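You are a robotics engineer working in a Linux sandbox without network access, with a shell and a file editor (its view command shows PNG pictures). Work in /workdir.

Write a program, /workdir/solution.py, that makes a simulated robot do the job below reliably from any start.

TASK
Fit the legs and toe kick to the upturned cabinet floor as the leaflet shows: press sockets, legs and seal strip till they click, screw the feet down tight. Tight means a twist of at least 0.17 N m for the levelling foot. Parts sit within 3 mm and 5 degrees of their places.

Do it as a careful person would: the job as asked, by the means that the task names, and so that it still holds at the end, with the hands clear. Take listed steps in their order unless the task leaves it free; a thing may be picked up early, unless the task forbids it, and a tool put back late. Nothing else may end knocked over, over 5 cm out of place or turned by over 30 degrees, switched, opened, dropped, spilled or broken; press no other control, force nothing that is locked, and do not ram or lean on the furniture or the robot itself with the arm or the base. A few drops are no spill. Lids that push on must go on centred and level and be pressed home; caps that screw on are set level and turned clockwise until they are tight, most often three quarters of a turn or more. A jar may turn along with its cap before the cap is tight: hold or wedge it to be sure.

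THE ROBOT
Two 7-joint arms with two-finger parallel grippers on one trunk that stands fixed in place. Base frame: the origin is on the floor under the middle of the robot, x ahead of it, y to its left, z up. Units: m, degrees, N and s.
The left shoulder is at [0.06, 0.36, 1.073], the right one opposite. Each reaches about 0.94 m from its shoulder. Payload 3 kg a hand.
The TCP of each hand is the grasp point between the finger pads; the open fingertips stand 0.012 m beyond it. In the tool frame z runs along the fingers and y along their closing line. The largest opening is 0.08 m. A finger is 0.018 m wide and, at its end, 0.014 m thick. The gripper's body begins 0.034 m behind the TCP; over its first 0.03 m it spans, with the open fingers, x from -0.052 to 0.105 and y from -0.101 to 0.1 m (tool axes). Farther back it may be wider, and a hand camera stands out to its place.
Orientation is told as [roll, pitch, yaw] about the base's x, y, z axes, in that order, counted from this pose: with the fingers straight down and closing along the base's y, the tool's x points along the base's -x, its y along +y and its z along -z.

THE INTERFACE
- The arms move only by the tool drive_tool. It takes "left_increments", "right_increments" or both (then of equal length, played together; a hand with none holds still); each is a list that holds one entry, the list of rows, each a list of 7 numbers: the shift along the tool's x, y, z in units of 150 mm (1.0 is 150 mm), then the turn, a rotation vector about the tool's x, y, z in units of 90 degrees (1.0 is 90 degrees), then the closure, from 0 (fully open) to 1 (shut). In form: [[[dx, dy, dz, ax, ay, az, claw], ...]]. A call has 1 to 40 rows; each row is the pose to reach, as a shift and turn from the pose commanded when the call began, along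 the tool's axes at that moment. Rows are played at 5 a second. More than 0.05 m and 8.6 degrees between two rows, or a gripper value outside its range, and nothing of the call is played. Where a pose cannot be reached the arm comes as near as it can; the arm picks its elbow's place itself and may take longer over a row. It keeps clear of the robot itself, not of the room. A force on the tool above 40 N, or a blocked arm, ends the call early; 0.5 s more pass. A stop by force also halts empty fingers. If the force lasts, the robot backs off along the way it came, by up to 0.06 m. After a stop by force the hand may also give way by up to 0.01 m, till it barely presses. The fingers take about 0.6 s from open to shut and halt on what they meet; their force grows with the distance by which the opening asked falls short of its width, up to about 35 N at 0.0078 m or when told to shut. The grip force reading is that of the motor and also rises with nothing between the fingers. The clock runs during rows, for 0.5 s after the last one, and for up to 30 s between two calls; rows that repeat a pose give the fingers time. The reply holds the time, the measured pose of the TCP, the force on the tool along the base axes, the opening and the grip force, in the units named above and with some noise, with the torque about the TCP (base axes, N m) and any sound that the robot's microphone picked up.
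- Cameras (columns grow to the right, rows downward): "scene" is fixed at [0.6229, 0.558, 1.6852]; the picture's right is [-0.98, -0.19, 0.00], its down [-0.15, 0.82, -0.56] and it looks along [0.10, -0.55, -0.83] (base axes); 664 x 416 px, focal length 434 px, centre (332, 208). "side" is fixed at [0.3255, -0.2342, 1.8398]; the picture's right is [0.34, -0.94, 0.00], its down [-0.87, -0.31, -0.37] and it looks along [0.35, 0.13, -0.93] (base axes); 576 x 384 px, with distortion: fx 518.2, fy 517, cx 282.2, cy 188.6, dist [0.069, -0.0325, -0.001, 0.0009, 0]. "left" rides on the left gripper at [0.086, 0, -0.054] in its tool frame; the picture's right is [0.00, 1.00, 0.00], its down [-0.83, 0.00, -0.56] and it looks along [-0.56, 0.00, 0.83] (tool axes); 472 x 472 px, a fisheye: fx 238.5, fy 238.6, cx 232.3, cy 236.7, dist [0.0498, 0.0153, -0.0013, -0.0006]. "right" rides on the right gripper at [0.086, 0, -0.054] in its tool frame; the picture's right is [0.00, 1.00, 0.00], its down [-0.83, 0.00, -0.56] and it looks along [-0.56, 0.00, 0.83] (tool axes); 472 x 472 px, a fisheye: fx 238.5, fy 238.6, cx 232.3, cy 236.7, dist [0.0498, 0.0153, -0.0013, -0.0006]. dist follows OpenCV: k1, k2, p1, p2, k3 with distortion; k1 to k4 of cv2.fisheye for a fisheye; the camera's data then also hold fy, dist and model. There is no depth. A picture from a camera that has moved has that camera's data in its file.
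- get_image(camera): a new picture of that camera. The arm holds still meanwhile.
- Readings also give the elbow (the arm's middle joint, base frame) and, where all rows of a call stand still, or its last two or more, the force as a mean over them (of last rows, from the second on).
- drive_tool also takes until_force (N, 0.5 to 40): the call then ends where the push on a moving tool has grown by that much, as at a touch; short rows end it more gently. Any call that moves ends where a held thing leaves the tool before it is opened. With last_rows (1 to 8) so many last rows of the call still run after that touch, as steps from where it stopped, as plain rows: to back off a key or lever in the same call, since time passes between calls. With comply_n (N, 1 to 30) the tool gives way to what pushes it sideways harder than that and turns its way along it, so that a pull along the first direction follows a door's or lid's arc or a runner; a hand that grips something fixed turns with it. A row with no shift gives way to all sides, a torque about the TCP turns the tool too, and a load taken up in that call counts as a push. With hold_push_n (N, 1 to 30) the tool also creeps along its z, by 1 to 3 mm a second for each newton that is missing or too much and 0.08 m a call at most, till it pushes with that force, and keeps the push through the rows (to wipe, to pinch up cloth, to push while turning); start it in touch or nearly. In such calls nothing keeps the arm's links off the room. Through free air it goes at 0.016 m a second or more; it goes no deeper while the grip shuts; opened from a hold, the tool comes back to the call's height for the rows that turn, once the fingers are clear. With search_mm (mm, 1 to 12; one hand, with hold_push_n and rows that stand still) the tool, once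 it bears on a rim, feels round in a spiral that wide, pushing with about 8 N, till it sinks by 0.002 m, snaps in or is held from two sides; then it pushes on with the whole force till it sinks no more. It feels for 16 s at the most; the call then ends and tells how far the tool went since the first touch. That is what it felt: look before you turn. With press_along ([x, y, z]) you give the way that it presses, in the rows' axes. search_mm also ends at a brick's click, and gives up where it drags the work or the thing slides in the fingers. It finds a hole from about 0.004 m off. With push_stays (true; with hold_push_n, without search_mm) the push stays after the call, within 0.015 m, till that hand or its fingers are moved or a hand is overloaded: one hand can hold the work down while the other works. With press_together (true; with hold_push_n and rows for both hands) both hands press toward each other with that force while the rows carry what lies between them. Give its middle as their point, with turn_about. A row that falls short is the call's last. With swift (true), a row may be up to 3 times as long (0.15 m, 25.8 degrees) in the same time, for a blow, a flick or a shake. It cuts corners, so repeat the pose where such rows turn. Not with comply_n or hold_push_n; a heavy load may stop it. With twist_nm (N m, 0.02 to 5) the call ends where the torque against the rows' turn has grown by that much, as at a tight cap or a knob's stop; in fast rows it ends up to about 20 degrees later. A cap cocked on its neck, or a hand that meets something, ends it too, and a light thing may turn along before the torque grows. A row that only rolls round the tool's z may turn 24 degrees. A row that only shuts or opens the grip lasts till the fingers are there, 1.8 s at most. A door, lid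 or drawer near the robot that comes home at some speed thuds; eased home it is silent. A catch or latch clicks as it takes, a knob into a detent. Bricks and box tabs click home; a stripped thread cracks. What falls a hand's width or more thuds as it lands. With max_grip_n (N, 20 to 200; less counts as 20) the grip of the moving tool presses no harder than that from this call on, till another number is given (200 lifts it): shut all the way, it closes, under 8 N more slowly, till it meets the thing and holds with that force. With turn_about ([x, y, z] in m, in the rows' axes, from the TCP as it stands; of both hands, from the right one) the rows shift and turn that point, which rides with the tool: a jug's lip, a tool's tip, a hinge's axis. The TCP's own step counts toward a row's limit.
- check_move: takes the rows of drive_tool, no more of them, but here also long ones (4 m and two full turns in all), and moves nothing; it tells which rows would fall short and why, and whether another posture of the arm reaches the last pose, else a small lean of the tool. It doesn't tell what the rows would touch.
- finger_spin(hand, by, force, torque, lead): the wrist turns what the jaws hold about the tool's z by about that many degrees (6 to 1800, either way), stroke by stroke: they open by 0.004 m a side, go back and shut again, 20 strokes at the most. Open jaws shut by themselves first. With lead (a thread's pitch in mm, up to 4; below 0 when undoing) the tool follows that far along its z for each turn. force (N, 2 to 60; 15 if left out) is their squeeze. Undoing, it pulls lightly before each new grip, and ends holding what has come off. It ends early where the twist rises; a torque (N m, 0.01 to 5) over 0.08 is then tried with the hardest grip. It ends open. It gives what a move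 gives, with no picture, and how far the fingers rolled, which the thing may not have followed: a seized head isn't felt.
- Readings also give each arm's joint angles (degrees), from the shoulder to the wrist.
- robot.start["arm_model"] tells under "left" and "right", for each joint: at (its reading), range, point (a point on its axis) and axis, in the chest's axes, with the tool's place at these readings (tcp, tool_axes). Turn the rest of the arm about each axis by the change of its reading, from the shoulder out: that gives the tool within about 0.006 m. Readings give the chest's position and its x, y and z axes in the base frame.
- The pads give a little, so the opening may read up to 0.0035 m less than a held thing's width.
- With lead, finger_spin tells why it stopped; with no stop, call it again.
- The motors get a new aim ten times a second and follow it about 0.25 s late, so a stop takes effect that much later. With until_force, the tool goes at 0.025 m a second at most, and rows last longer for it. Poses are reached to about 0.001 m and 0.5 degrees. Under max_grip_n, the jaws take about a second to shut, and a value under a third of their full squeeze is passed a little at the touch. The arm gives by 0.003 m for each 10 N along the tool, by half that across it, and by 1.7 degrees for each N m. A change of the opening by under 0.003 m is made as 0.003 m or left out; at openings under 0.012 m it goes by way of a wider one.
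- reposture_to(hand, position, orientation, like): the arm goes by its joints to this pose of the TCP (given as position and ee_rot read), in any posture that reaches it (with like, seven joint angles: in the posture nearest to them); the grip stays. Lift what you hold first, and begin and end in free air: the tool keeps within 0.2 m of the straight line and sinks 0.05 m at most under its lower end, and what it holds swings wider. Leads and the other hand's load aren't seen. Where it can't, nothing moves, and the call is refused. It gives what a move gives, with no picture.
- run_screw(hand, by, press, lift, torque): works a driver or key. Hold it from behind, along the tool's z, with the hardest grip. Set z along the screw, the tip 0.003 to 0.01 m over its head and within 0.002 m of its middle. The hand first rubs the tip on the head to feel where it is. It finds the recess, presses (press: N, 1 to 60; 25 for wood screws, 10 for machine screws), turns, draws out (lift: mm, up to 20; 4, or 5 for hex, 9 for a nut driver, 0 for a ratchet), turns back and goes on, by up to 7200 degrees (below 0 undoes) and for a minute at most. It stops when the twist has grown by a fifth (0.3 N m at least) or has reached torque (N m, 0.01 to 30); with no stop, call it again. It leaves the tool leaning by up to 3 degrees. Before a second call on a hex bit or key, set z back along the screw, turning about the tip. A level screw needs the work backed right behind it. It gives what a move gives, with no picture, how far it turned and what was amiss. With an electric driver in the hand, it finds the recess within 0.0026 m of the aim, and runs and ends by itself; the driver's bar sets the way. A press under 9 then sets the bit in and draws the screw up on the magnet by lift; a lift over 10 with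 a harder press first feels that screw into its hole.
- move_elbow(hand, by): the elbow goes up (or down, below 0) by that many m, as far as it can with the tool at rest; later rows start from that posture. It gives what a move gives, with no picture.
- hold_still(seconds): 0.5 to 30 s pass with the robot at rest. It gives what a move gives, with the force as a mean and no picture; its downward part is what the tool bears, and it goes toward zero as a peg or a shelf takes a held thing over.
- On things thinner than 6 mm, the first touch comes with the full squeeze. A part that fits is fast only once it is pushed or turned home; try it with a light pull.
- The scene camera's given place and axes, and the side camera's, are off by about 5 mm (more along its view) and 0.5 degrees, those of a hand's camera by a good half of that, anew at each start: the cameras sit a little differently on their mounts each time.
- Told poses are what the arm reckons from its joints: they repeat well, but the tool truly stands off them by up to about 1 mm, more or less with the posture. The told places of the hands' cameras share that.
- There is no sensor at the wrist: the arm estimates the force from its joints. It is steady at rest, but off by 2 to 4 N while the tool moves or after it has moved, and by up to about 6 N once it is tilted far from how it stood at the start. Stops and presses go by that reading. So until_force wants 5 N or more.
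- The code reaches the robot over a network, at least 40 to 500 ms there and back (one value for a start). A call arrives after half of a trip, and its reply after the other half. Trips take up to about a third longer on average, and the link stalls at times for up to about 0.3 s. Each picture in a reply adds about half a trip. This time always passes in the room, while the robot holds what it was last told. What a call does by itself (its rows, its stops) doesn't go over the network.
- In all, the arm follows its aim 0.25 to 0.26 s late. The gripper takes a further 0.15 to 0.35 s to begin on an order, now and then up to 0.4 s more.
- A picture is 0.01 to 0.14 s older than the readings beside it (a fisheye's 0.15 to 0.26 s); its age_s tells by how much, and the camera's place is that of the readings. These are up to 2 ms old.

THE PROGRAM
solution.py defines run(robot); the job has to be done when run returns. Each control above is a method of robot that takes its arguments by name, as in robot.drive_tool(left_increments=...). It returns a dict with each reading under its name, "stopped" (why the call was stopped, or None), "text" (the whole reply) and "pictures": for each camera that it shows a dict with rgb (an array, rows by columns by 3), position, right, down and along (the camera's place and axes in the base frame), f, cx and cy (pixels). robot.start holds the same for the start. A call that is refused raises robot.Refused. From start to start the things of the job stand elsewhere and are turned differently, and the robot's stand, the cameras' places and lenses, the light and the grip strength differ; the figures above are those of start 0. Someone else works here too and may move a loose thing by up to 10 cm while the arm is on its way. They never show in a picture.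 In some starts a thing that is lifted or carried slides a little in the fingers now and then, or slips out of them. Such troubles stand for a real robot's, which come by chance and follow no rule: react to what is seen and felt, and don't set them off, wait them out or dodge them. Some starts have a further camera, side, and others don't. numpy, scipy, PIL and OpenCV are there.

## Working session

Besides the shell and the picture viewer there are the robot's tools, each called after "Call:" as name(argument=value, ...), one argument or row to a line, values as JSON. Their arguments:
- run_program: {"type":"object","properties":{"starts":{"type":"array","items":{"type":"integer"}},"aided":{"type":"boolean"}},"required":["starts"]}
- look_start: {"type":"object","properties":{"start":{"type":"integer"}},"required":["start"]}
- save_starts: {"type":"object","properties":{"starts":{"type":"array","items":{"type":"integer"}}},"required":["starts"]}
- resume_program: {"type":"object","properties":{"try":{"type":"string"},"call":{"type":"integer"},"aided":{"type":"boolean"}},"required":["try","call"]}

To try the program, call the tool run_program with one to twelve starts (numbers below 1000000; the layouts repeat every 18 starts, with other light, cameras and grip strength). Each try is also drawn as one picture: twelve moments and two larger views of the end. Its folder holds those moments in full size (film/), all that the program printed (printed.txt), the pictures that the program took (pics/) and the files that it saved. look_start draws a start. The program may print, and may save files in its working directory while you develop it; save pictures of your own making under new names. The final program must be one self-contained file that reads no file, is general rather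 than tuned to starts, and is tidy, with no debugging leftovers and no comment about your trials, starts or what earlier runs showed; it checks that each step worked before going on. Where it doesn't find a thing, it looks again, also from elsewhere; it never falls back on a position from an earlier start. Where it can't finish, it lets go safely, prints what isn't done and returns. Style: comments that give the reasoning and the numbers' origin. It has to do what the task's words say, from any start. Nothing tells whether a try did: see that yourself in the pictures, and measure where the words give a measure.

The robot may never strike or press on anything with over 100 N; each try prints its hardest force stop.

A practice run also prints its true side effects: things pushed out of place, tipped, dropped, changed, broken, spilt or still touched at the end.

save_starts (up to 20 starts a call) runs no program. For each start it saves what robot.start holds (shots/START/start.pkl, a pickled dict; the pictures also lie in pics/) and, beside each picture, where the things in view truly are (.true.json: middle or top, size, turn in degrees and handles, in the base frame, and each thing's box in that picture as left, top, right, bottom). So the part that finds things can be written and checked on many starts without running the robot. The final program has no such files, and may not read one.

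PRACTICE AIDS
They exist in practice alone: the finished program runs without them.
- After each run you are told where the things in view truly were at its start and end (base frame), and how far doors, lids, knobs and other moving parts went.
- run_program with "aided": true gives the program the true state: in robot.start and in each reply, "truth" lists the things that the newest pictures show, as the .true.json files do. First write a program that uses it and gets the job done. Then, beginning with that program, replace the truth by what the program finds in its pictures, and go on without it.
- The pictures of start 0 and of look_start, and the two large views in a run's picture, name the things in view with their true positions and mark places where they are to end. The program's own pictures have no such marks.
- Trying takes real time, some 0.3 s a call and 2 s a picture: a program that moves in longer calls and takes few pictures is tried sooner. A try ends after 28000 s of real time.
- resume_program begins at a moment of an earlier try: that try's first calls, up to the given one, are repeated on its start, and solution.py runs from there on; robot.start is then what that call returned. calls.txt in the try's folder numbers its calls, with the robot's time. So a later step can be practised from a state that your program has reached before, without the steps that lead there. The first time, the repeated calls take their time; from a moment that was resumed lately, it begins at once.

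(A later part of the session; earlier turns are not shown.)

Call:
run_program(
  starts=[54,55,56,57,59,60,61,62,63,64,67,68],
  aided=true,
)

```text
start 54: the program ran to its end; ended at 1341 s after 712 calls; force stops 0; side effects: none; picture: runs/045_start54/film.png
truly, at the start (base frame, m): toe kick board middle [0.692, -0.389, 0.76], turned 180.0 degrees; leg socket middle [0.612, 0.118, 0.74], turned 137.0 degrees; leg socket middle [0.781, 0.343, 0.74], turned -28.0 degrees; leg socket middle [0.708, 0.124, 0.74], turned 65.0 degrees; leg socket middle [0.925, 0.328, 0.74], turned -129.0 degrees; cabinet leg middle [0.706, 0.285, 0.736], turned -97.0 degrees; cabinet leg middle [0.811, 0.249, 0.736], turned 162.0 degrees; cabinet leg middle [0.917, 0.25, 0.736], turned 176.0 degrees; cabinet leg middle [0.606, 0.234, 0.736], turned 99.0 degrees; levelling foot middle [0.583, -0.266, 0.736], turned -176.0 degrees; levelling foot middle [0.652, -0.294, 0.736], turned -93.0 degrees; levelling foot middle [0.784, -0.295, 0.736], turned 34.0 degrees; levelling foot middle [0.891, -0.347, 0.736], turned -23.0 degrees; floor seal strip middle [0.7, -0.488, 0.73], turned 171.0 degrees; door plank middle [0.655, 0.428, 0.732], turned 0.0 degrees; cabinet floor panel middle [0.688, -0.085, 0.729], turned -90.0 degrees
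truly, at the end (base frame, m): toe kick board middle [0.629, -0.085, 0.778], turned -90.0 degrees; leg socket middle [0.772, 0.009, 0.748], turned -180.0 degrees; leg socket middle [0.642, 0.009, 0.748], turned -90.0 degrees; leg socket middle [0.772, -0.181, 0.748], turned 90.0 degrees; leg socket middle [0.642, -0.181, 0.748], turned 180.0 degrees; cabinet leg middle [0.772, 0.009, 0.783], turned 45.0 degrees; cabinet leg middle [0.772, -0.181, 0.783], turned 60.0 degrees; cabinet leg middle [0.642, -0.181, 0.783], turned 53.0 degrees; cabinet leg middle [0.642, 0.009, 0.783], turned -75.0 degrees; levelling foot middle [0.642, 0.009, 0.824], turned 13.0 degrees; levelling foot middle [0.772, -0.181, 0.824], turned -49.0 degrees; levelling foot middle [0.772, 0.009, 0.824], turned 169.0 degrees; levelling foot middle [0.642, -0.181, 0.824], turned 98.0 degrees; floor seal strip middle [0.604, -0.085, 0.819], turned -90.0 degrees; door plank middle [0.655, 0.578, 0.732], turned 0.0 degrees; door plank middle [0.655, 0.503, 0.732], turned 0.0 degrees
All parts are fitted.

start 55: the program ran to its end; ended at 1295 s after 697 calls; force stops 0; side effects: none; picture: runs/045_start55/film.png
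truly, at the start (base frame, m): toe kick board middle [0.774, -0.395, 0.76], turned -179.0 degrees; leg socket middle [0.568, 0.316, 0.74], turned 157.0 degrees; leg socket middle [0.768, 0.132, 0.74], turned -166.0 degrees; leg socket middle [0.561, 0.197, 0.74], turned 110.0 degrees; leg socket middle [0.677, 0.357, 0.74], turned -87.0 degrees; cabinet leg middle [0.671, 0.221, 0.736], turned 48.0 degrees; cabinet leg middle [0.785, 0.236, 0.736], turned 95.0 degrees; cabinet leg middle [0.934, 0.252, 0.736], turned 170.0 degrees; cabinet leg middle [0.811, 0.355, 0.736], turned 75.0 degrees; levelling foot middle [0.571, -0.28, 0.736], turned -108.0 degrees; levelling foot middle [0.656, -0.285, 0.736], turned -74.0 degrees; levelling foot middle [0.742, -0.285, 0.736], turned -110.0 degrees; levelling foot middle [0.869, -0.288, 0.736], turned -110.0 degrees; floor seal strip middle [0.68, -0.502, 0.73], turned 0.0 degrees; door plank middle [0.655, 0.428, 0.732], turned 0.0 degrees; door plank middle [0.655, 0.503, 0.732], turned 0.0 degrees
truly, at the end (base frame, m): toe kick board middle [0.629, -0.085, 0.778], turned -90.0 degrees; leg socket middle [0.772, 0.009, 0.748], turned -180.0 degrees; leg socket middle [0.642, 0.009, 0.748], turned 180.0 degrees; leg socket middle [0.772, -0.181, 0.748], turned 90.0 degrees; leg socket middle [0.642, -0.181, 0.748], turned 0.0 degrees; cabinet leg middle [0.772, 0.009, 0.783], turned 46.0 degrees; cabinet leg middle [0.642, 0.009, 0.783], turned 75.0 degrees; cabinet leg middle [0.642, -0.181, 0.783], turned 120.0 degrees; cabinet leg middle [0.772, -0.181, 0.783], turned 60.0 degrees; levelling foot middle [0.642, 0.009, 0.824], turned 12.0 degrees; levelling foot middle [0.772, -0.181, 0.824], turned 1.0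 degrees; levelling foot middle [0.772, 0.009, 0.824], turned 56.0 degrees; levelling foot middle [0.642, -0.181, 0.824], turned 26.0 degrees; floor seal strip middle [0.604, -0.085, 0.819], turned 90.0 degrees; door plank middle [0.655, 0.578, 0.732], turned 0.0 degrees; door plank middle [0.655, 0.503, 0.732], turned 0.0 degrees
All parts are fitted.

start 56: the program ran to its end; ended at 1074 s after 503 calls; force stops 1, the hardest at 40 N; side effects: cl strip on the floor; picture: runs/045_start56/film.png
truly, at the start (base frame, m): toe kick board middle [0.835, -0.404, 0.76], turned -2.0 degrees; leg socket middle [0.575, 0.106, 0.74], turned 58.0 degrees; leg socket middle [0.715, 0.319, 0.74], turned 19.0 degrees; leg socket middle [0.637, 0.349, 0.74], turned 171.0 degrees; leg socket middle [0.686, 0.203, 0.74], turned 111.0 degrees; cabinet leg middle [0.69, 0.129, 0.736], turned 2.0 degrees; cabinet leg middle [0.606, 0.26, 0.736], turned -91.0 degrees; cabinet leg middle [0.805, 0.243, 0.736], turned 19.0 degrees; cabinet leg middle [0.876, 0.356, 0.736], turned -41.0 degrees; levelling foot middle [0.611, -0.287, 0.736], turned 30.0 degrees; levelling foot middle [0.721, -0.287, 0.736], turned -70.0 degrees; levelling foot middle [0.628, -0.394, 0.736], turned -101.0 degrees; levelling foot middle [0.827, -0.31, 0.736], turned 26.0 degrees; floor seal strip middle [0.715, -0.488, 0.73], turned 3.0 degrees; cabinet floor panel middle [0.688, -0.085, 0.729], turned -90.0 degrees; door plank middle [0.655, 0.428, 0.732], turned 0.0 degrees
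truly, at the end (base frame, m): toe kick board middle [0.826, -0.485, 0.753], turned -6.0 degrees; leg socket middle [0.772, 0.01, 0.748], turned 90.0 degrees; leg socket middle [0.642, 0.01, 0.748], turned 0.0 degrees; leg socket middle [0.642, -0.18, 0.748], turned 90.0 degrees; leg socket middle [0.772, -0.18, 0.748], turned 90.0 degrees; cabinet leg middle [0.642, 0.01, 0.783], turned 75.0 degrees; cabinet leg middle [0.772, 0.01, 0.783], turned 45.0 degrees; cabinet leg middle [0.772, -0.18, 0.783], turned 61.0 degrees; cabinet leg middle [0.642, -0.18, 0.783], turned 60.0 degrees; levelling foot middle [0.611, -0.287, 0.736], turned 30.0 degrees; levelling foot middle [0.721, -0.287, 0.736], turned -70.0 degrees; levelling foot middle [0.628, -0.394, 0.736], turned -101.0 degrees; levelling foot middle [0.827, -0.31, 0.736], turned 26.0 degrees; floor seal strip middle [0.515, -0.541, 0.009], turned -5.0 degrees; door plank middle [0.655, 0.578, 0.732], turned 0.0 degrees; door plank middle [0.655, 0.503, 0.732], turned 0.0 degrees
Trouble: the toe kick slipped out of the right hand.
Trouble: the right hand did not get hold of the toe kick.
Trouble: the right hand did not get hold of the toe kick.
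Trouble: the right hand did not get hold of the toe kick.
Trouble: the right hand did not get hold of the toe kick.
Trouble: no free way for the right arm.
Trouble: no free way for the right arm.
Trouble: no free way for the right arm.
Trouble: no free way for the right arm.
Trouble: no free way for the right arm.
Trouble: no free way for the right arm.
Trouble: no free way for the right arm.
Trouble: no free way for the right arm.
Trouble: no free way for the right arm.
Trouble: no free way for the right arm.
Trouble: no free way for the right arm.
Trouble: no free way for the right arm.
Trouble: no free way for the right arm.
Trouble: no free way for the right arm.
Not done: toe kick, foot, foot, foot, foot, seal strip.

start 57: the program ran to its end; ended at 1306 s after 688 calls; force stops 0; side effects: none; picture: runs/045_start57/film.png
truly, at the start (base frame, m): toe kick board middle [0.684, -0.389, 0.76], turned -176.0 degrees; leg socket middle [0.731, 0.275, 0.74], turned 33.0 degrees; leg socket middle [0.693, 0.123, 0.74], turned 85.0 degrees; leg socket middle [0.771, 0.124, 0.74], turned 23.0 degrees; leg socket middle [0.687, 0.357, 0.74], turned 13.0 degrees; cabinet leg middle [0.598, 0.17, 0.736], turned 71.0 degrees; cabinet leg middle [0.931, 0.374, 0.736], turned 160.0 degrees; cabinet leg middle [0.845, 0.251, 0.736], turned -104.0 degrees; cabinet leg middle [0.582, 0.3, 0.736], turned -14.0 degrees; levelling foot middle [0.58, -0.274, 0.736], turned 147.0 degrees; levelling foot middle [0.677, -0.289, 0.736], turned -92.0 degrees; levelling foot middle [0.768, -0.291, 0.736], turned -77.0 degrees; levelling foot middle [0.896, -0.35, 0.736], turned -98.0 degrees; floor seal strip middle [0.761, -0.484, 0.73], turned -4.0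 degrees; cabinet floor panel middle [0.688, -0.085, 0.729], turned -90.0 degrees; door plank middle [0.655, 0.428, 0.732], turned 0.0 degrees
truly, at the end (base frame, m): toe kick board middle [0.629, -0.087, 0.778], turned -90.0 degrees; leg socket middle [0.772, -0.181, 0.748], turned 0.0 degrees; leg socket middle [0.772, 0.009, 0.748], turned 90.0 degrees; leg socket middle [0.642, 0.009, 0.748], turned 0.0 degrees; leg socket middle [0.642, -0.181, 0.748], turned 89.0 degrees; cabinet leg middle [0.772, 0.009, 0.783], turned -30.0 degrees; cabinet leg middle [0.642, -0.181, 0.783], turned 94.0 degrees; cabinet leg middle [0.642, 0.009, 0.783], turned 59.0 degrees; cabinet leg middle [0.772, -0.181, 0.783], turned 60.0 degrees; levelling foot middle [0.642, 0.009, 0.824], turned -138.0 degrees; levelling foot middle [0.772, -0.181, 0.824], turned -2.0 degrees; levelling foot middle [0.772, 0.009, 0.824], turned 88.0 degrees; levelling foot middle [0.642, -0.181, 0.824], turned 82.0 degrees; floor seal strip middle [0.604, -0.087, 0.819], turned 90.0 degrees; door plank middle [0.655, 0.578, 0.732], turned 0.0 degrees; door plank middle [0.655, 0.503, 0.732], turned 0.0 degrees
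All parts are fitted.

start 59: the program ran to its end; ended at 1664 s after 751 calls; force stops 0; side effects: none; picture: runs/045_start59/film.png
truly, at the start (base frame, m): toe kick board middle [0.79, -0.483, 0.76], turned 180.0 degrees; leg socket middle [0.741, 0.101, 0.74], turned 60.0 degrees; leg socket middle [0.674, 0.197, 0.74], turned -105.0 degrees; leg socket middle [0.688, 0.299, 0.74], turned -173.0 degrees; leg socket middle [0.91, 0.328, 0.74], turned 113.0 degrees; cabinet leg middle [0.616, 0.061, 0.736], turned -171.0 degrees; cabinet leg middle [0.58, 0.202, 0.736], turned -133.0 degrees; cabinet leg middle [0.773, 0.207, 0.736], turned 171.0 degrees; cabinet leg middle [0.837, 0.082, 0.736], turned 97.0 degrees; levelling foot middle [0.721, -0.399, 0.736], turned -67.0 degrees; levelling foot middle [0.735, -0.323, 0.736], turned -87.0 degrees; levelling foot middle [0.803, -0.37, 0.736], turned -2.0 degrees; levelling foot middle [0.902, -0.366, 0.736], turned -21.0 degrees; floor seal strip middle [0.747, -0.547, 0.73], turned -1.0 degrees; cabinet floor panel middle [0.738, -0.135, 0.729], turned -90.0 degrees; door plank middle [0.705, 0.378, 0.732], turned 0.0 degrees
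truly, at the end (base frame, m): toe kick board middle [0.679, -0.135, 0.778], turned -90.0 degrees; leg socket middle [0.822, -0.041, 0.748], turned 0.0 degrees; leg socket middle [0.822, -0.231, 0.748], turned -90.0 degrees; leg socket middle [0.692, -0.041, 0.748], turned 180.0 degrees; leg socket middle [0.692, -0.231, 0.748], turned 0.0 degrees; cabinet leg middle [0.692, -0.041, 0.783], turned 76.0 degrees; cabinet leg middle [0.822, -0.041, 0.783], turned 30.0 degrees; cabinet leg middle [0.822, -0.231, 0.783], turned 45.0 degrees; cabinet leg middle [0.692, -0.231, 0.783], turned 64.0 degrees; levelling foot middle [0.822, -0.041, 0.824], turned -52.0 degrees; levelling foot middle [0.692, -0.041, 0.824], turned 3.0 degrees; levelling foot middle [0.822, -0.231, 0.824], turned 149.0 degrees; levelling foot middle [0.692, -0.231, 0.824], turned 114.0 degrees; floor seal strip middle [0.654, -0.135, 0.819], turned 90.0 degrees; door plank middle [0.705, 0.528, 0.732], turned 0.0 degrees; door plank middle [0.705, 0.453, 0.732], turned 0.0 degrees
All parts are fitted.

start 60: the program ran to its end; ended at 715 s after 376 calls; force stops 0; side effects: none; picture: runs/045_start60/film.png
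truly, at the start (base frame, m): toe kick board middle [0.816, -0.399, 0.76], turned -176.0 degrees; leg socket middle [0.725, 0.339, 0.74], turned -105.0 degrees; leg socket middle [0.56, 0.312, 0.74], turned -2.0 degrees; leg socket middle [0.809, 0.324, 0.74], turned 104.0 degrees; leg socket middle [0.78, 0.206, 0.74], turned -167.0 degrees; cabinet leg middle [0.705, 0.252, 0.736], turned -76.0 degrees; cabinet leg middle [0.749, 0.105, 0.736], turned -24.0 degrees; cabinet leg middle [0.917, 0.258, 0.736], turned -51.0 degrees; cabinet leg middle [0.628, 0.107, 0.736], turned 12.0 degrees; levelling foot middle [0.579, -0.346, 0.736], turned 168.0 degrees; levelling foot middle [0.659, -0.311, 0.736], turned -97.0 degrees; levelling foot middle [0.755, -0.277, 0.736], turned -103.0 degrees; levelling foot middle [0.865, -0.289, 0.736], turned -106.0 degrees; floor seal strip middle [0.664, -0.472, 0.73], turned 179.0 degrees; cabinet floor panel middle [0.688, -0.085, 0.729], turned -90.0 degrees
truly, at the end (base frame, m): toe kick board middle [0.781, -0.469, 0.741], turned -176.0 degrees; leg socket middle [0.642, -0.181, 0.748], turned 0.0 degrees; leg socket middle [0.772, 0.009, 0.748], turned 0.0 degrees; leg socket middle [0.772, -0.181, 0.748], turned 0.0 degrees; leg socket middle [0.642, 0.009, 0.748], turned 180.0 degrees; cabinet leg middle [0.772, 0.009, 0.783], turned 30.0 degrees; cabinet leg middle [0.772, -0.181, 0.783], turned 75.0 degrees; cabinet leg middle [0.642, -0.181, 0.783], turned 42.0 degrees; cabinet leg middle [0.642, 0.009, 0.783], turned -74.0 degrees; levelling foot middle [0.579, -0.346, 0.736], turned 168.0 degrees; levelling foot middle [0.659, -0.311, 0.736], turned -97.0 degrees; levelling foot middle [0.755, -0.277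, 0.736], turned -103.0 degrees; levelling foot middle [0.865, -0.289, 0.736], turned -106.0 degrees; floor seal strip middle [0.664, -0.471, 0.73], turned 179.0 degrees; door plank middle [0.655, 0.578, 0.732], turned 0.0 degrees; door plank middle [0.655, 0.503, 0.732], turned 0.0 degrees
Trouble: the socket slipped out of the right hand.
Trouble: the right hand did not get hold of the toe kick.
Trouble: no free way for the right arm.
Trouble: no free way for the right arm.
Trouble: no free way for the right arm.
Trouble: no free way for the right arm.
Trouble: no free way for the right arm.
Trouble: no free way for the right arm.
Trouble: no free way for the right arm.
Trouble: no free way for the right arm.
Trouble: no free way for the right arm.
Trouble: no free way for the right arm.
Trouble: no free way for the right arm.
Trouble: no free way for the right arm.
Trouble: no free way for the right arm.
Trouble: no free way for the right arm.
Trouble: no free way for the right arm.
Trouble: no free way for the right arm.
Trouble: no free way for the right arm.
Trouble: no free way for the right arm.
Trouble: no free way for the right arm.
Not done: toe kick, foot, foot, foot, foot, seal strip.

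start 61: the program ran to its end; ended at 1229 s after 687 calls; force stops 0; side effects: none; picture: runs/045_start61/film.png
truly, at the start (base frame, m): toe kick board middle [0.72, -0.403, 0.76], turned 1.0 degrees; leg socket middle [0.608, 0.094, 0.74], turned 176.0 degrees; leg socket middle [0.862, 0.374, 0.74], turned -59.0 degrees; leg socket middle [0.721, 0.099, 0.74], turned -88.0 degrees; leg socket middle [0.651, 0.319, 0.74], turned 153.0 degrees; cabinet leg middle [0.755, 0.205, 0.736], turned -135.0 degrees; cabinet leg middle [0.658, 0.185, 0.736], turned -17.0 degrees; cabinet leg middle [0.727, 0.321, 0.736], turned 83.0 degrees; cabinet leg middle [0.559, 0.224, 0.736], turned -3.0 degrees; levelling foot middle [0.537, -0.309, 0.736], turned 40.0 degrees; levelling foot middle [0.663, -0.292, 0.736], turned -3.0 degrees; levelling foot middle [0.731, -0.271, 0.736], turned 178.0 degrees; levelling foot middle [0.911, -0.276, 0.736], turned -113.0 degrees; floor seal strip middle [0.66, -0.476, 0.73], turned -176.0 degrees; cabinet floor panel middle [0.688, -0.085, 0.729], turned -90.0 degrees; door plank middle [0.655, 0.428, 0.732], turned 0.0 degrees
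truly, at the end (base frame, m): toe kick board middle [0.629, -0.086, 0.778], turned -90.0 degrees; leg socket middle [0.772, -0.181, 0.748], turned 89.0 degrees; leg socket middle [0.642, -0.181, 0.748], turned -90.0 degrees; leg socket middle [0.772, 0.009, 0.748], turned 0.0 degrees; leg socket middle [0.642, 0.009, 0.748], turned 90.0 degrees; cabinet leg middle [0.642, 0.009, 0.783], turned 75.0 degrees; cabinet leg middle [0.772, -0.181, 0.783], turned 60.0 degrees; cabinet leg middle [0.642, -0.181, 0.783], turned 60.0 degrees; cabinet leg middle [0.772, 0.009, 0.783], turned -30.0 degrees; levelling foot middle [0.772, 0.009, 0.824], turned -155.0 degrees; levelling foot middle [0.772, -0.181, 0.824], turned -168.0 degrees; levelling foot middle [0.642, 0.009, 0.824], turned -77.0 degrees; levelling foot middle [0.642, -0.181, 0.824], turned -8.0 degrees; floor seal strip middle [0.604, -0.086, 0.818], turned -90.0 degrees; door plank middle [0.655, 0.578, 0.732], turned 0.0 degrees; door plank middle [0.655, 0.503, 0.732], turned 0.0 degrees
All parts are fitted.

start 62: the program ran to its end; ended at 1592 s after 760 calls; force stops 0; side effects: none; picture: runs/045_start62/film.png
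truly, at the start (base frame, m): toe kick board middle [0.68, -0.393, 0.76], turned -178.0 degrees; leg socket middle [0.816, 0.348, 0.74], turned -81.0 degrees; leg socket middle [0.701, 0.274, 0.74], turned -105.0 degrees; leg socket middle [0.55, 0.223, 0.74], turned 177.0 degrees; leg socket middle [0.785, 0.196, 0.74], turned -160.0 degrees; cabinet leg middle [0.93, 0.313, 0.736], turned -72.0 degrees; cabinet leg middle [0.59, 0.335, 0.736], turned 153.0 degrees; cabinet leg middle [0.567, 0.161, 0.736], turned 143.0 degrees; cabinet leg middle [0.672, 0.167, 0.736], turned -98.0 degrees; levelling foot middle [0.577, -0.301, 0.736], turned 92.0 degrees; levelling foot middle [0.671, -0.309, 0.736], turned -104.0 degrees; levelling foot middle [0.76, -0.301, 0.736], turned -112.0 degrees; levelling foot middle [0.862, -0.305, 0.736], turned 176.0 degrees; floor seal strip middle [0.699, -0.484, 0.73], turned 7.0 degrees; cabinet floor panel middle [0.688, -0.085, 0.729], turned -90.0 degrees; door plank middle [0.655, 0.428, 0.732], turned 0.0 degrees
truly, at the end (base frame, m): toe kick board middle [0.631, -0.084, 0.778], turned -90.0 degrees; leg socket middle [0.644, -0.18, 0.748], turned -90.0 degrees; leg socket middle [0.774, 0.01, 0.748], turned -90.0 degrees; leg socket middle [0.774, -0.18, 0.748], turned 90.0 degrees; leg socket middle [0.644, 0.01, 0.748], turned 180.0 degrees; cabinet leg middle [0.644, -0.18, 0.783], turned 90.0 degrees; cabinet leg middle [0.644, 0.01, 0.783], turned 165.0 degrees; cabinet leg middle [0.774, 0.01, 0.783], turned -43.0 degrees; cabinet leg middle [0.774, -0.18, 0.783], turned 60.0 degrees; levelling foot middle [0.774, -0.18, 0.824], turned -148.0 degrees; levelling foot middle [0.644, 0.01, 0.824], turned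 16.0 degrees; levelling foot middle [0.774, 0.01, 0.824], turned 54.0 degrees; levelling foot middle [0.644, -0.18, 0.824], turned -19.0 degrees; floor seal strip middle [0.606, -0.084, 0.819], turned 90.0 degrees; door plank middle [0.655, 0.578, 0.732], turned 0.0 degrees; door plank middle [0.655, 0.503, 0.732], turned 0.0 degrees
Trouble: the socket slipped out of the left hand.
Trouble: the leg is not where it was.
All parts are fitted.

start 63: the program ran to its end; ended at 1288 s after 697 calls; force stops 0; side effects: none; picture: runs/045_start63/film.png
truly, at the start (base frame, m): toe kick board middle [0.695, -0.393, 0.76], turned -178.0 degrees; leg socket middle [0.568, 0.125, 0.74], turned 178.0 degrees; leg socket middle [0.606, 0.356, 0.74], turned -10.0 degrees; leg socket middle [0.805, 0.375, 0.74], turned 102.0 degrees; leg socket middle [0.786, 0.249, 0.74], turned -164.0 degrees; cabinet leg middle [0.784, 0.143, 0.736], turned -46.0 degrees; cabinet leg middle [0.579, 0.253, 0.736], turned -100.0 degrees; cabinet leg middle [0.659, 0.111, 0.736], turned -130.0 degrees; cabinet leg middle [0.68, 0.222, 0.736], turned -83.0 degrees; levelling foot middle [0.56, -0.284, 0.736], turned -70.0 degrees; levelling foot middle [0.647, -0.278, 0.736], turned 50.0 degrees; levelling foot middle [0.744, -0.301, 0.736], turned -114.0 degrees; levelling foot middle [0.885, -0.345, 0.736], turned -39.0 degrees; floor seal strip middle [0.707, -0.47, 0.73], turned 1.0 degrees; cabinet floor panel middle [0.688, -0.085, 0.729], turned -90.0 degrees; door plank middle [0.655, 0.428, 0.732], turned 0.0 degrees
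truly, at the end (base frame, m): toe kick board middle [0.629, -0.086, 0.778], turned -90.0 degrees; leg socket middle [0.772, 0.009, 0.748], turned -180.0 degrees; leg socket middle [0.642, -0.181, 0.748], turned -90.0 degrees; leg socket middle [0.642, 0.009, 0.748], turned 89.0 degrees; leg socket middle [0.772, -0.181, 0.748], turned 180.0 degrees; cabinet leg middle [0.772, 0.009, 0.783], turned 45.0 degrees; cabinet leg middle [0.642, 0.009, 0.783], turned 75.0 degrees; cabinet leg middle [0.642, -0.181, 0.783], turned 60.0 degrees; cabinet leg middle [0.772, -0.181, 0.783], turned 61.0 degrees; levelling foot middle [0.772, -0.181, 0.824], turned 35.0 degrees; levelling foot middle [0.642, 0.009, 0.824], turned 155.0 degrees; levelling foot middle [0.772, 0.009, 0.824], turned 21.0 degrees; levelling foot middle [0.642, -0.181, 0.824], turned 111.0 degrees; floor seal strip middle [0.604, -0.086, 0.818], turned 90.0 degrees; door plank middle [0.655, 0.578, 0.732], turned 0.0 degrees; door plank middle [0.655, 0.503, 0.732], turned 0.0 degrees
Trouble: the socket is not where it was.
All parts are fitted.

start 64: the program ran to its end; ended at 1689 s after 744 calls; force stops 0; side effects: none; picture: runs/045_start64/film.png
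truly, at the start (base frame, m): toe kick board middle [0.682, -0.395, 0.76], turned 178.0 degrees; leg socket middle [0.684, 0.332, 0.74], turned 15.0 degrees; leg socket middle [0.758, 0.195, 0.74], turned -103.0 degrees; leg socket middle [0.615, 0.221, 0.74], turned 15.0 degrees; leg socket middle [0.583, 0.129, 0.74], turned 42.0 degrees; cabinet leg middle [0.578, 0.346, 0.736], turned 132.0 degrees; cabinet leg middle [0.55, 0.22, 0.736], turned 103.0 degrees; cabinet leg middle [0.823, 0.305, 0.736], turned 132.0 degrees; cabinet leg middle [0.934, 0.234, 0.736], turned -3.0 degrees; levelling foot middle [0.586, -0.291, 0.736], turned 50.0 degrees; levelling foot middle [0.681, -0.268, 0.736], turned -90.0 degrees; levelling foot middle [0.778, -0.28, 0.736], turned -80.0 degrees; levelling foot middle [0.913, -0.36, 0.736], turned 57.0 degrees; floor seal strip middle [0.772, -0.478, 0.73], turned -4.0 degrees; cabinet floor panel middle [0.688, -0.085, 0.729], turned -90.0 degrees; door plank middle [0.655, 0.428, 0.732], turned 0.0 degrees
truly, at the end (base frame, m): toe kick board middle [0.63, -0.086, 0.778], turned -90.0 degrees; leg socket middle [0.643, -0.181, 0.748], turned -90.0 degrees; leg socket middle [0.643, 0.009, 0.748], turned -90.0 degrees; leg socket middle [0.773, -0.181, 0.748], turned 0.0 degrees; leg socket middle [0.773, 0.009, 0.748], turned 90.0 degrees; cabinet leg middle [0.773, -0.181, 0.783], turned 166.0 degrees; cabinet leg middle [0.773, 0.009, 0.783], turned -60.0 degrees; cabinet leg middle [0.643, 0.009, 0.783], turned -64.0 degrees; cabinet leg middle [0.643, -0.181, 0.783], turned 94.0 degrees; levelling foot middle [0.773, -0.181, 0.824], turned 170.0 degrees; levelling foot middle [0.643, 0.009, 0.824], turned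 0.0 degrees; levelling foot middle [0.773, 0.009, 0.824], turned 85.0 degrees; levelling foot middle [0.643, -0.181, 0.824], turned -152.0 degrees; floor seal strip middle [0.604, -0.086, 0.819], turned 90.0 degrees; door plank middle [0.655, 0.578, 0.732], turned 0.0 degrees; door plank middle [0.655, 0.503, 0.732], turned 0.0 degrees
Trouble: the robot refused: row 1 steps farther than a row can; nothing moved.
All parts are fitted.

start 67: the program ran to its end; ended at 1351 s after 700 calls; force stops 0; side effects: none; picture: runs/045_start67/film.png
truly, at the start (base frame, m): toe kick board middle [0.694, -0.401, 0.76], turned -175.0 degrees; leg socket middle [0.758, 0.143, 0.74], turned -165.0 degrees; leg socket middle [0.586, 0.12, 0.74], turned 83.0 degrees; leg socket middle [0.707, 0.345, 0.74], turned 164.0 degrees; leg socket middle [0.565, 0.216, 0.74], turned 173.0 degrees; cabinet leg middle [0.665, 0.109, 0.736], turned 104.0 degrees; cabinet leg middle [0.67, 0.242, 0.736], turned 50.0 degrees; cabinet leg middle [0.792, 0.311, 0.736], turned 64.0 degrees; cabinet leg middle [0.935, 0.294, 0.736], turned 67.0 degrees; levelling foot middle [0.595, -0.29, 0.736], turned -98.0 degrees; levelling foot middle [0.673, -0.299, 0.736], turned -85.0 degrees; levelling foot middle [0.756, -0.292, 0.736], turned -67.0 degrees; levelling foot middle [0.884, -0.38, 0.736], turned -136.0 degrees; floor seal strip middle [0.704, -0.488, 0.73], turned -174.0 degrees; cabinet floor panel middle [0.688, -0.085, 0.729], turned -90.0 degrees; door plank middle [0.655, 0.428, 0.732], turned 0.0 degrees
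truly, at the end (base frame, m): toe kick board middle [0.63, -0.085, 0.778], turned -90.0 degrees; leg socket middle [0.643, 0.009, 0.748], turned 180.0 degrees; leg socket middle [0.773, -0.181, 0.748], turned 90.0 degrees; leg socket middle [0.643, -0.181, 0.748], turned 0.0 degrees; leg socket middle [0.773, 0.009, 0.748], turned -180.0 degrees; cabinet leg middle [0.773, 0.009, 0.783], turned -60.0 degrees; cabinet leg middle [0.773, -0.181, 0.783], turned 60.0 degrees; cabinet leg middle [0.643, 0.009, 0.783], turned 74.0 degrees; cabinet leg middle [0.643, -0.181, 0.783], turned 126.0 degrees; levelling foot middle [0.773, -0.181, 0.824], turned 22.0 degrees; levelling foot middle [0.643, 0.009, 0.824], turned 21.0 degrees; levelling foot middle [0.773, 0.009, 0.824], turned 99.0 degrees; levelling foot middle [0.643, -0.181, 0.824], turned 45.0 degrees; floor seal strip middle [0.604, -0.085, 0.819], turned -90.0 degrees; door plank middle [0.655, 0.578, 0.732], turned 0.0 degrees; door plank middle [0.655, 0.503, 0.732], turned 0.0 degrees
All parts are fitted.

start 68: the program ran to its end; ended at 1323 s after 471 calls; force stops 1, the hardest at 40 N; side effects: cl socket3 on the floor; picture: runs/045_start68/film.png
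truly, at the start (base frame, m): toe kick board middle [0.697, -0.388, 0.76], turned 178.0 degrees; leg socket middle [0.583, 0.318, 0.74], turned 115.0 degrees; leg socket middle [0.713, 0.202, 0.74], turned -43.0 degrees; leg socket middle [0.542, 0.105, 0.74], turned 178.0 degrees; leg socket middle [0.746, 0.112, 0.74], turned 82.0 degrees; cabinet leg middle [0.644, 0.109, 0.736], turned 128.0 degrees; cabinet leg middle [0.7, 0.305, 0.736], turned 58.0 degrees; cabinet leg middle [0.539, 0.19, 0.736], turned 94.0 degrees; cabinet leg middle [0.921, 0.32, 0.736], turned -88.0 degrees; levelling foot middle [0.569, -0.305, 0.736], turned -95.0 degrees; levelling foot middle [0.697, -0.29, 0.736], turned -89.0 degrees; levelling foot middle [0.912, -0.31, 0.736], turned 94.0 degrees; levelling foot middle [0.819, -0.285, 0.736], turned 156.0 degrees; floor seal strip middle [0.761, -0.48, 0.73], turned 3.0 degrees; cabinet floor panel middle [0.688, -0.085, 0.729], turned -90.0 degrees; cabinet leg leaflet middle [0.934, -0.025, 0.853], turned -90.0 degrees
truly, at the end (base frame, m): toe kick board middle [0.697, -0.388, 0.76], turned 178.0 degrees; leg socket middle [0.644, 0.009, 0.748], turned 90.0 degrees; leg socket middle [0.774, 0.009, 0.748], turned 1.0 degrees; leg socket middle [0.669, -0.231, 0.026], turned 166.0 degrees; leg socket middle [0.774, -0.181, 0.748], turned 90.0 degrees; cabinet leg middle [0.644, 0.109, 0.736], turned 128.0 degrees; cabinet leg middle [0.7, 0.305, 0.736], turned 58.0 degrees; cabinet leg middle [0.539, 0.19, 0.736], turned 94.0 degrees; cabinet leg middle [0.921, 0.32, 0.736], turned -88.0 degrees; levelling foot middle [0.569, -0.305, 0.736], turned -95.0 degrees; levelling foot middle [0.697, -0.29, 0.736], turned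 -89.0 degrees; levelling foot middle [0.912, -0.31, 0.736], turned 94.0 degrees; levelling foot middle [0.819, -0.285, 0.736], turned 156.0 degrees; floor seal strip middle [0.761, -0.48, 0.73], turned 3.0 degrees; door plank middle [0.655, 0.578, 0.732], turned 0.0 degrees; door plank middle [0.655, 0.503, 0.732], turned 0.0 degrees
Trouble: the right arm did not get there (stopped in row 1 (right hand): the force on the tool passed its limit at 40 N (the readings are from after the stop); the commanded pose is now the measured one).
Trouble: the socket slipped out of the right hand.
Trouble: no part of the next kind is in sight and in reach.
Trouble: no part of the next kind is in sight and in reach.
Trouble: no part of the next kind is in sight and in reach.
Not done: socket, leg, leg, leg, leg, toe kick, foot, foot, foot, foot, seal strip.
```

```bash
cd /workdir/dev; W=300 ./T 045_start60 "did not get hold" 14 10 | cut -c1-300 | head -44
```

```text
--- 045_start60 360
[ 346 603.6] . r 18 {'until_force': 6} [ 644.3 -177.1 824.6] [0.4, 12.9, 55.2] F [3.6, -0.2, -1.5] o 0.0299 48.4 STOP  13 (right hand): touch
[ 347 604.8] . r 8 {'until_force': 6} [ 644.4 -177. 824.5] [0.4, 12.9, 55.2] F [3.2, 0.0, -3.2] o 0.0299 48.9 STOP  3 (right hand): touch
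[ 348 614.2] . r 10 {'hold_push_n': 10, 'search_mm': 4} [ 645.8 -173.5 813.6] [-0.5, 13.7, 54.3] F [1.2, 1.6, 1.9] o 0.0299 48.7 {'the right tool went since the first touch': [0.0016, 0.0036, -0.0107]} STOP  10 (right hand): it sank a
[ 348 614.2] < set_on [ 644.17 -177.56 810.43] lean [-10.48 7.47] yaw 55.0 1.2s z 813.6
[ 348 614.2] > press_home right [ 644.17 -177.56 810.43] lean [-10.48 7.47] yaw 55.0
[ 349 616.8] . r 10 {'hold_push_n': 30} [ 647.4 -172.3 811.3] [-1.0, 13.4, 54.3] F [3.5, -0.7, 29.6] o 0.0299 49.5 {'heard': 'snap'} 
[ 350 618.4] . r 5 {'hold_push_n': 2} [ 647.3 -172.5 811.4] [-0.9, 13.3, 54.3] F [7.6, 1.7, -0.7] o 0.0299 49.0 
[ 351 619.8] . r 1 [ 647.4 -172.5 811.3] [-0.9, 13.4, 54.3] F [2.3, -0.1, 1.0] o 0.044 0.0 
[ 352 621.4] . r 5 [ 653.4 -162.2 869.7] [-0.6, 13.8, 54.4] F [0.4, -2.9, -1.2] o 0.044 0.1 
[ 352 621.4] ADVANCE toe kick None
[ 352 621.4] > choose_grasp list function None
[ 352 621.4] < choose_grasp Grasp(right toe kick@[ 816.8 -399. 760.3] g0 [ 814.88 -374.3 787.05] lean [0. 0.] yaw 4.4 cost 1) 0.3s 
[ 352 621.4] > take Grasp(right toe kick@[ 816.8 -399. 760.3] g0 [ 814.88 -374.3 787.05] lean [0. 0.] yaw 4.4 cost 1)
[ 353 623.5] . r 6 [ 753.8 -295.2 904.7] [-2.6, 4.4, 22.9] F [1.5, -1.2, -0.6] o 0.0299 0.1 
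[ 354 624.6] . r move_elbow {'hand': 'right', 'by': 0.3} [ 753.4 -295.5 904. ] [-2.8, 4.4, 23.1] F [1.2, -0.7, -0.2] o 0.0299 0.0 
[ 355 626.2] . r 5 [ 813.9 -375. 915.8] [-0.1, 0.3, 4.3] F [2.9, -0.3, 1.2] o 0.0299 0.1 
[ 356 626.2] look 55 right 
[ 357 628.4] . r move_elbow {'hand': 'right', 'by': 0.3} [ 813.9 -375.5 915.9] [-0.2, 0.2, 4.3] F [1.4, -0.1, 0.8] o 0.0299 0.0 
[ 358 630.2] . r 6 [ 814.4 -374.3 831.4] [-0.1, 0.2, 4.4] F [0.6, -0.8, -0.2] o 0.0299 0.1 
[ 359 632.6] . r 9 {'until_force': 7} [ 814.8 -373.9 787.1] [-0.1, 0.2, 4.4] F [0.1, -0.1, 0.6] o 0.0299 0.1 
[ 360 634.0] . r 2 {'max_grip_n': 200} [ 814.9 -373.8 787. ] [-0.1, 0.2, 4.4] F [-0.1, 0.0, 0.1] o 0.0 37.0 
[ 360 634.0] PRINT Trouble: the right hand did not get hold of the toe kick.
[ 360 634.0] > back_off
[ 361 635.1] . r 1 [ 814.9 -373.9 787. ] [-0.1, 0.2, 4.4] F [-0.2, -0.1, 0.1] o 0.035 0.0 
[ 362 636.3] . r 3 [ 814.3 -373.9 836.8] [-0.1, 0.2, 4.4] F [0.5, -1.1, 0.8] o 0.035 0.1 
[ 362 636.3] ADVANCE toe kick None
[ 362 636.3] > survey right [687.14 -84.76 738.3 ] lean [0. 0.] yaw -179.6 tuple
[ 363 638.3] . r 6 [ 682. -391.6 988.3] [0.4, 8.1, 1.0] F [2.1, -1.0, 0.5] o 0.035 0.0 
[ 364 639.7] . r 3 [ 656.8 -394.8 988. ] [-0.2, 10.1, 0.0] F [1.9, -0.9, 1.7] o 0.035 0.0 
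[ 365 639.7] look 56 right 
[ 366 642.1] . r 8 [ 816.5 -395.3 988.4] [0.0, 0.0, -0.2] F [1.5, -1.4, 0.4] o 0.035 0.0 
[ 367 642.1] look 57 right 
[ 368 644.1] . r 6 [ 792.3 -415.5 988.5] [-3.0, 2.7, 31.2] F [3.2, -2.0, 0.9] o 0.035 0.2 
[ 369 645.9] . r 6 [ 761.7 -440.9 987.9] [-0.9, 9.1, 68.6] F [1.4, -0.1, 1.7] o 0.035 0.1 
[ 370 647.1] . r 3 [ 757.5 -445.4 988.1] [0.1, 10.0, 74.7] F [2.1, -0.1, -0.5] o 0.035 0.0 
```

View /workdir/runs/045_start60/film.png

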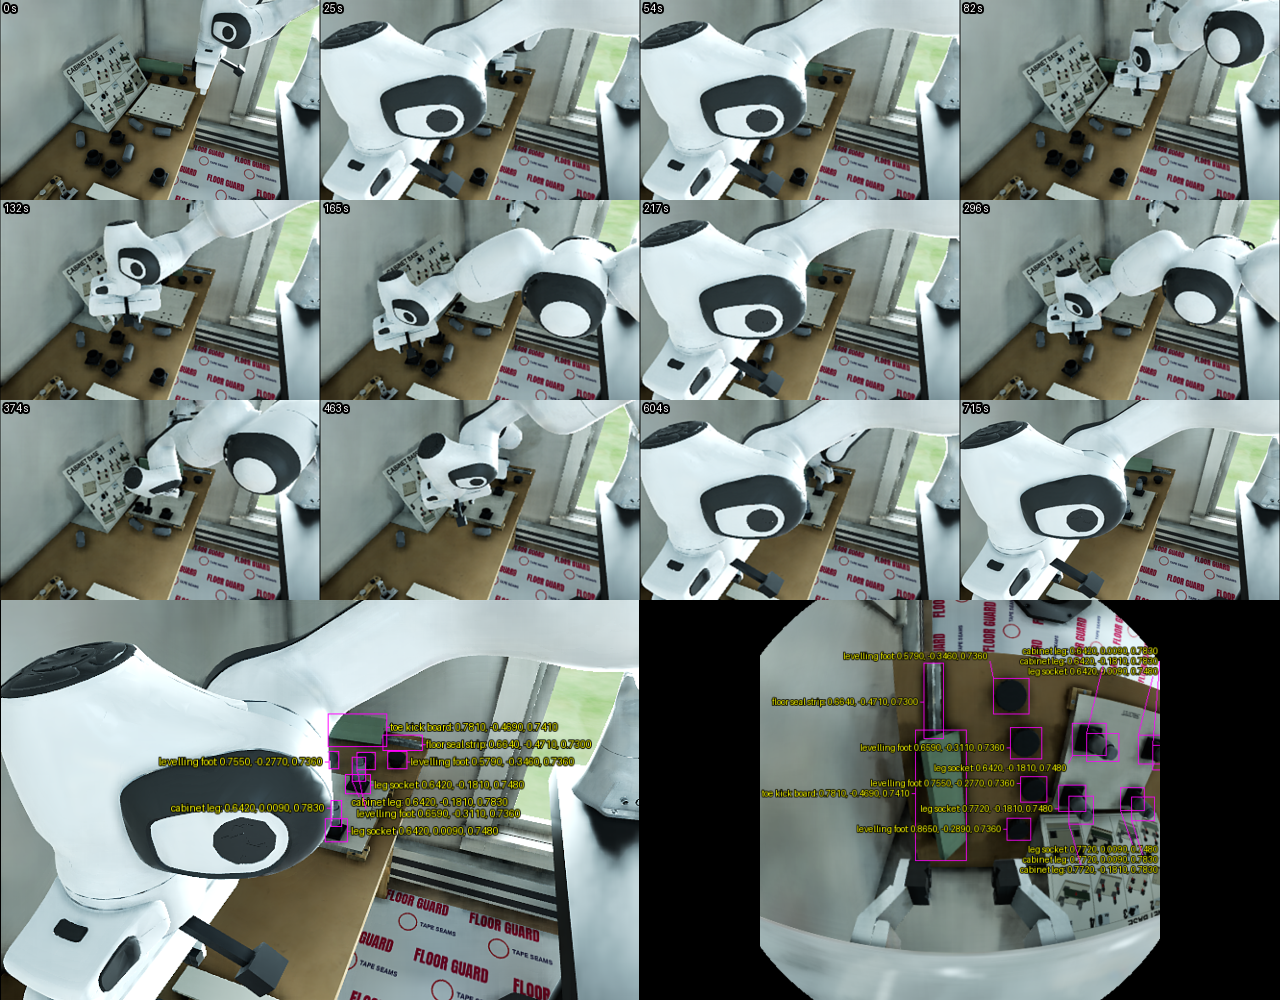

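```bash
cd /workdir/dev; python3 t50.py 045_start60 2>&1 | tail -8 | cut -c1-250; ./C 045_start60 370 376 | cut -c1-260 | head -14; cat t11.py | head -30 | cut -c1-220; ALL=1 SC=1 python3 t11.py 045_start60 3 55 56 57
```

```text
045_start60 takes 30 #11 the toe kick r0.76>0.73 d[-36 -70] dyaw 0
[ 370 647.1] . r 3 [ 757.5 -445.4 988.1] [0.1, 10.0, 74.7] F [2.1, -0.1, -0.5] T [0.0, 0.32, -0.09] o 0.035 0.0 J [ -8 33 4 83 -13 66 -74] Ey -0.39 sw 2 
[ 371 647.1] look 58 right 
[ 371 647.1] < survey list 0.2s 
[ 371 647.1] found toe kick38@[ 781.7 -469.3 741. ] 0.86 | seal strip@[ 664.5 -472.1 730.8] 0.99
[ 371 647.1] > choose_grasp list function None
[ 371 647.1] > choose_grasp list function
[ 371 647.1] > choose_grasp list method
[ 371 647.1] < choose_grasp Grasp(right toe kick38@[ 781.7 -469.3 741. ] g0 AWKWARD [ 813.66 -464.57 780.18] lean [ 22.45 -18.47] yaw 174.3 cost 32) 44.9s 
[ 371 647.1] > take Grasp(right toe kick38@[ 781.7 -469.3 741. ] g0 AWKWARD [ 813.66 -464.57 780.18] lean [ 22.45 -18.47] yaw 174.3 cost 32)
[ 371 647.1] PRINT Trouble: no free way for the right arm.
[ 371 647.1] > back_off
[ 372 678.2] . r 1 [ 757.5 -445.4 988. ] [0.2, 10.0, 75.2] F [1.7, -0.5, 1.4] T [-0.01, 0.23, -0.09] o 0.0451 0.0 J [ -8 33 4 84 -13 66 -74] Ey -0.39 sw 2 
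[ 373 679.5] . r 3 [ 759.1 -436. 1037.2] [0.2, 10.0, 75.2] F [1.7, 0.1, 0.0] T [0.06, 0.27, 0.13] o 0.0451 0.0 J [ -7 31 4 79 -13 72 -74] Ey -0.38 sw 2 
[ 373 679.5] ADVANCE toe kick None
from tw import *
d=glob.glob('../runs/'+sys.argv[1]+'*')[0]; ims=[]
crop=int(os.environ.get('CROP',400)); sc=float(os.environ.get('SC',2))
for n in map(int,sys.argv[3:]):
    v=vload(d,n); th=([v.held] if v.held else []) if os.environ.get('HELD','1')=='1' else []
    if os.environ.get('ALL'): th+=v.loose+v.fitted
    ims.append(label(draw(v,th,sc,crop=crop if not os.environ.get('ALL') else None,gamma=float(os.environ.get('G',0.5))),str(n)))
montage(ims,int(sys.argv[2]))
```

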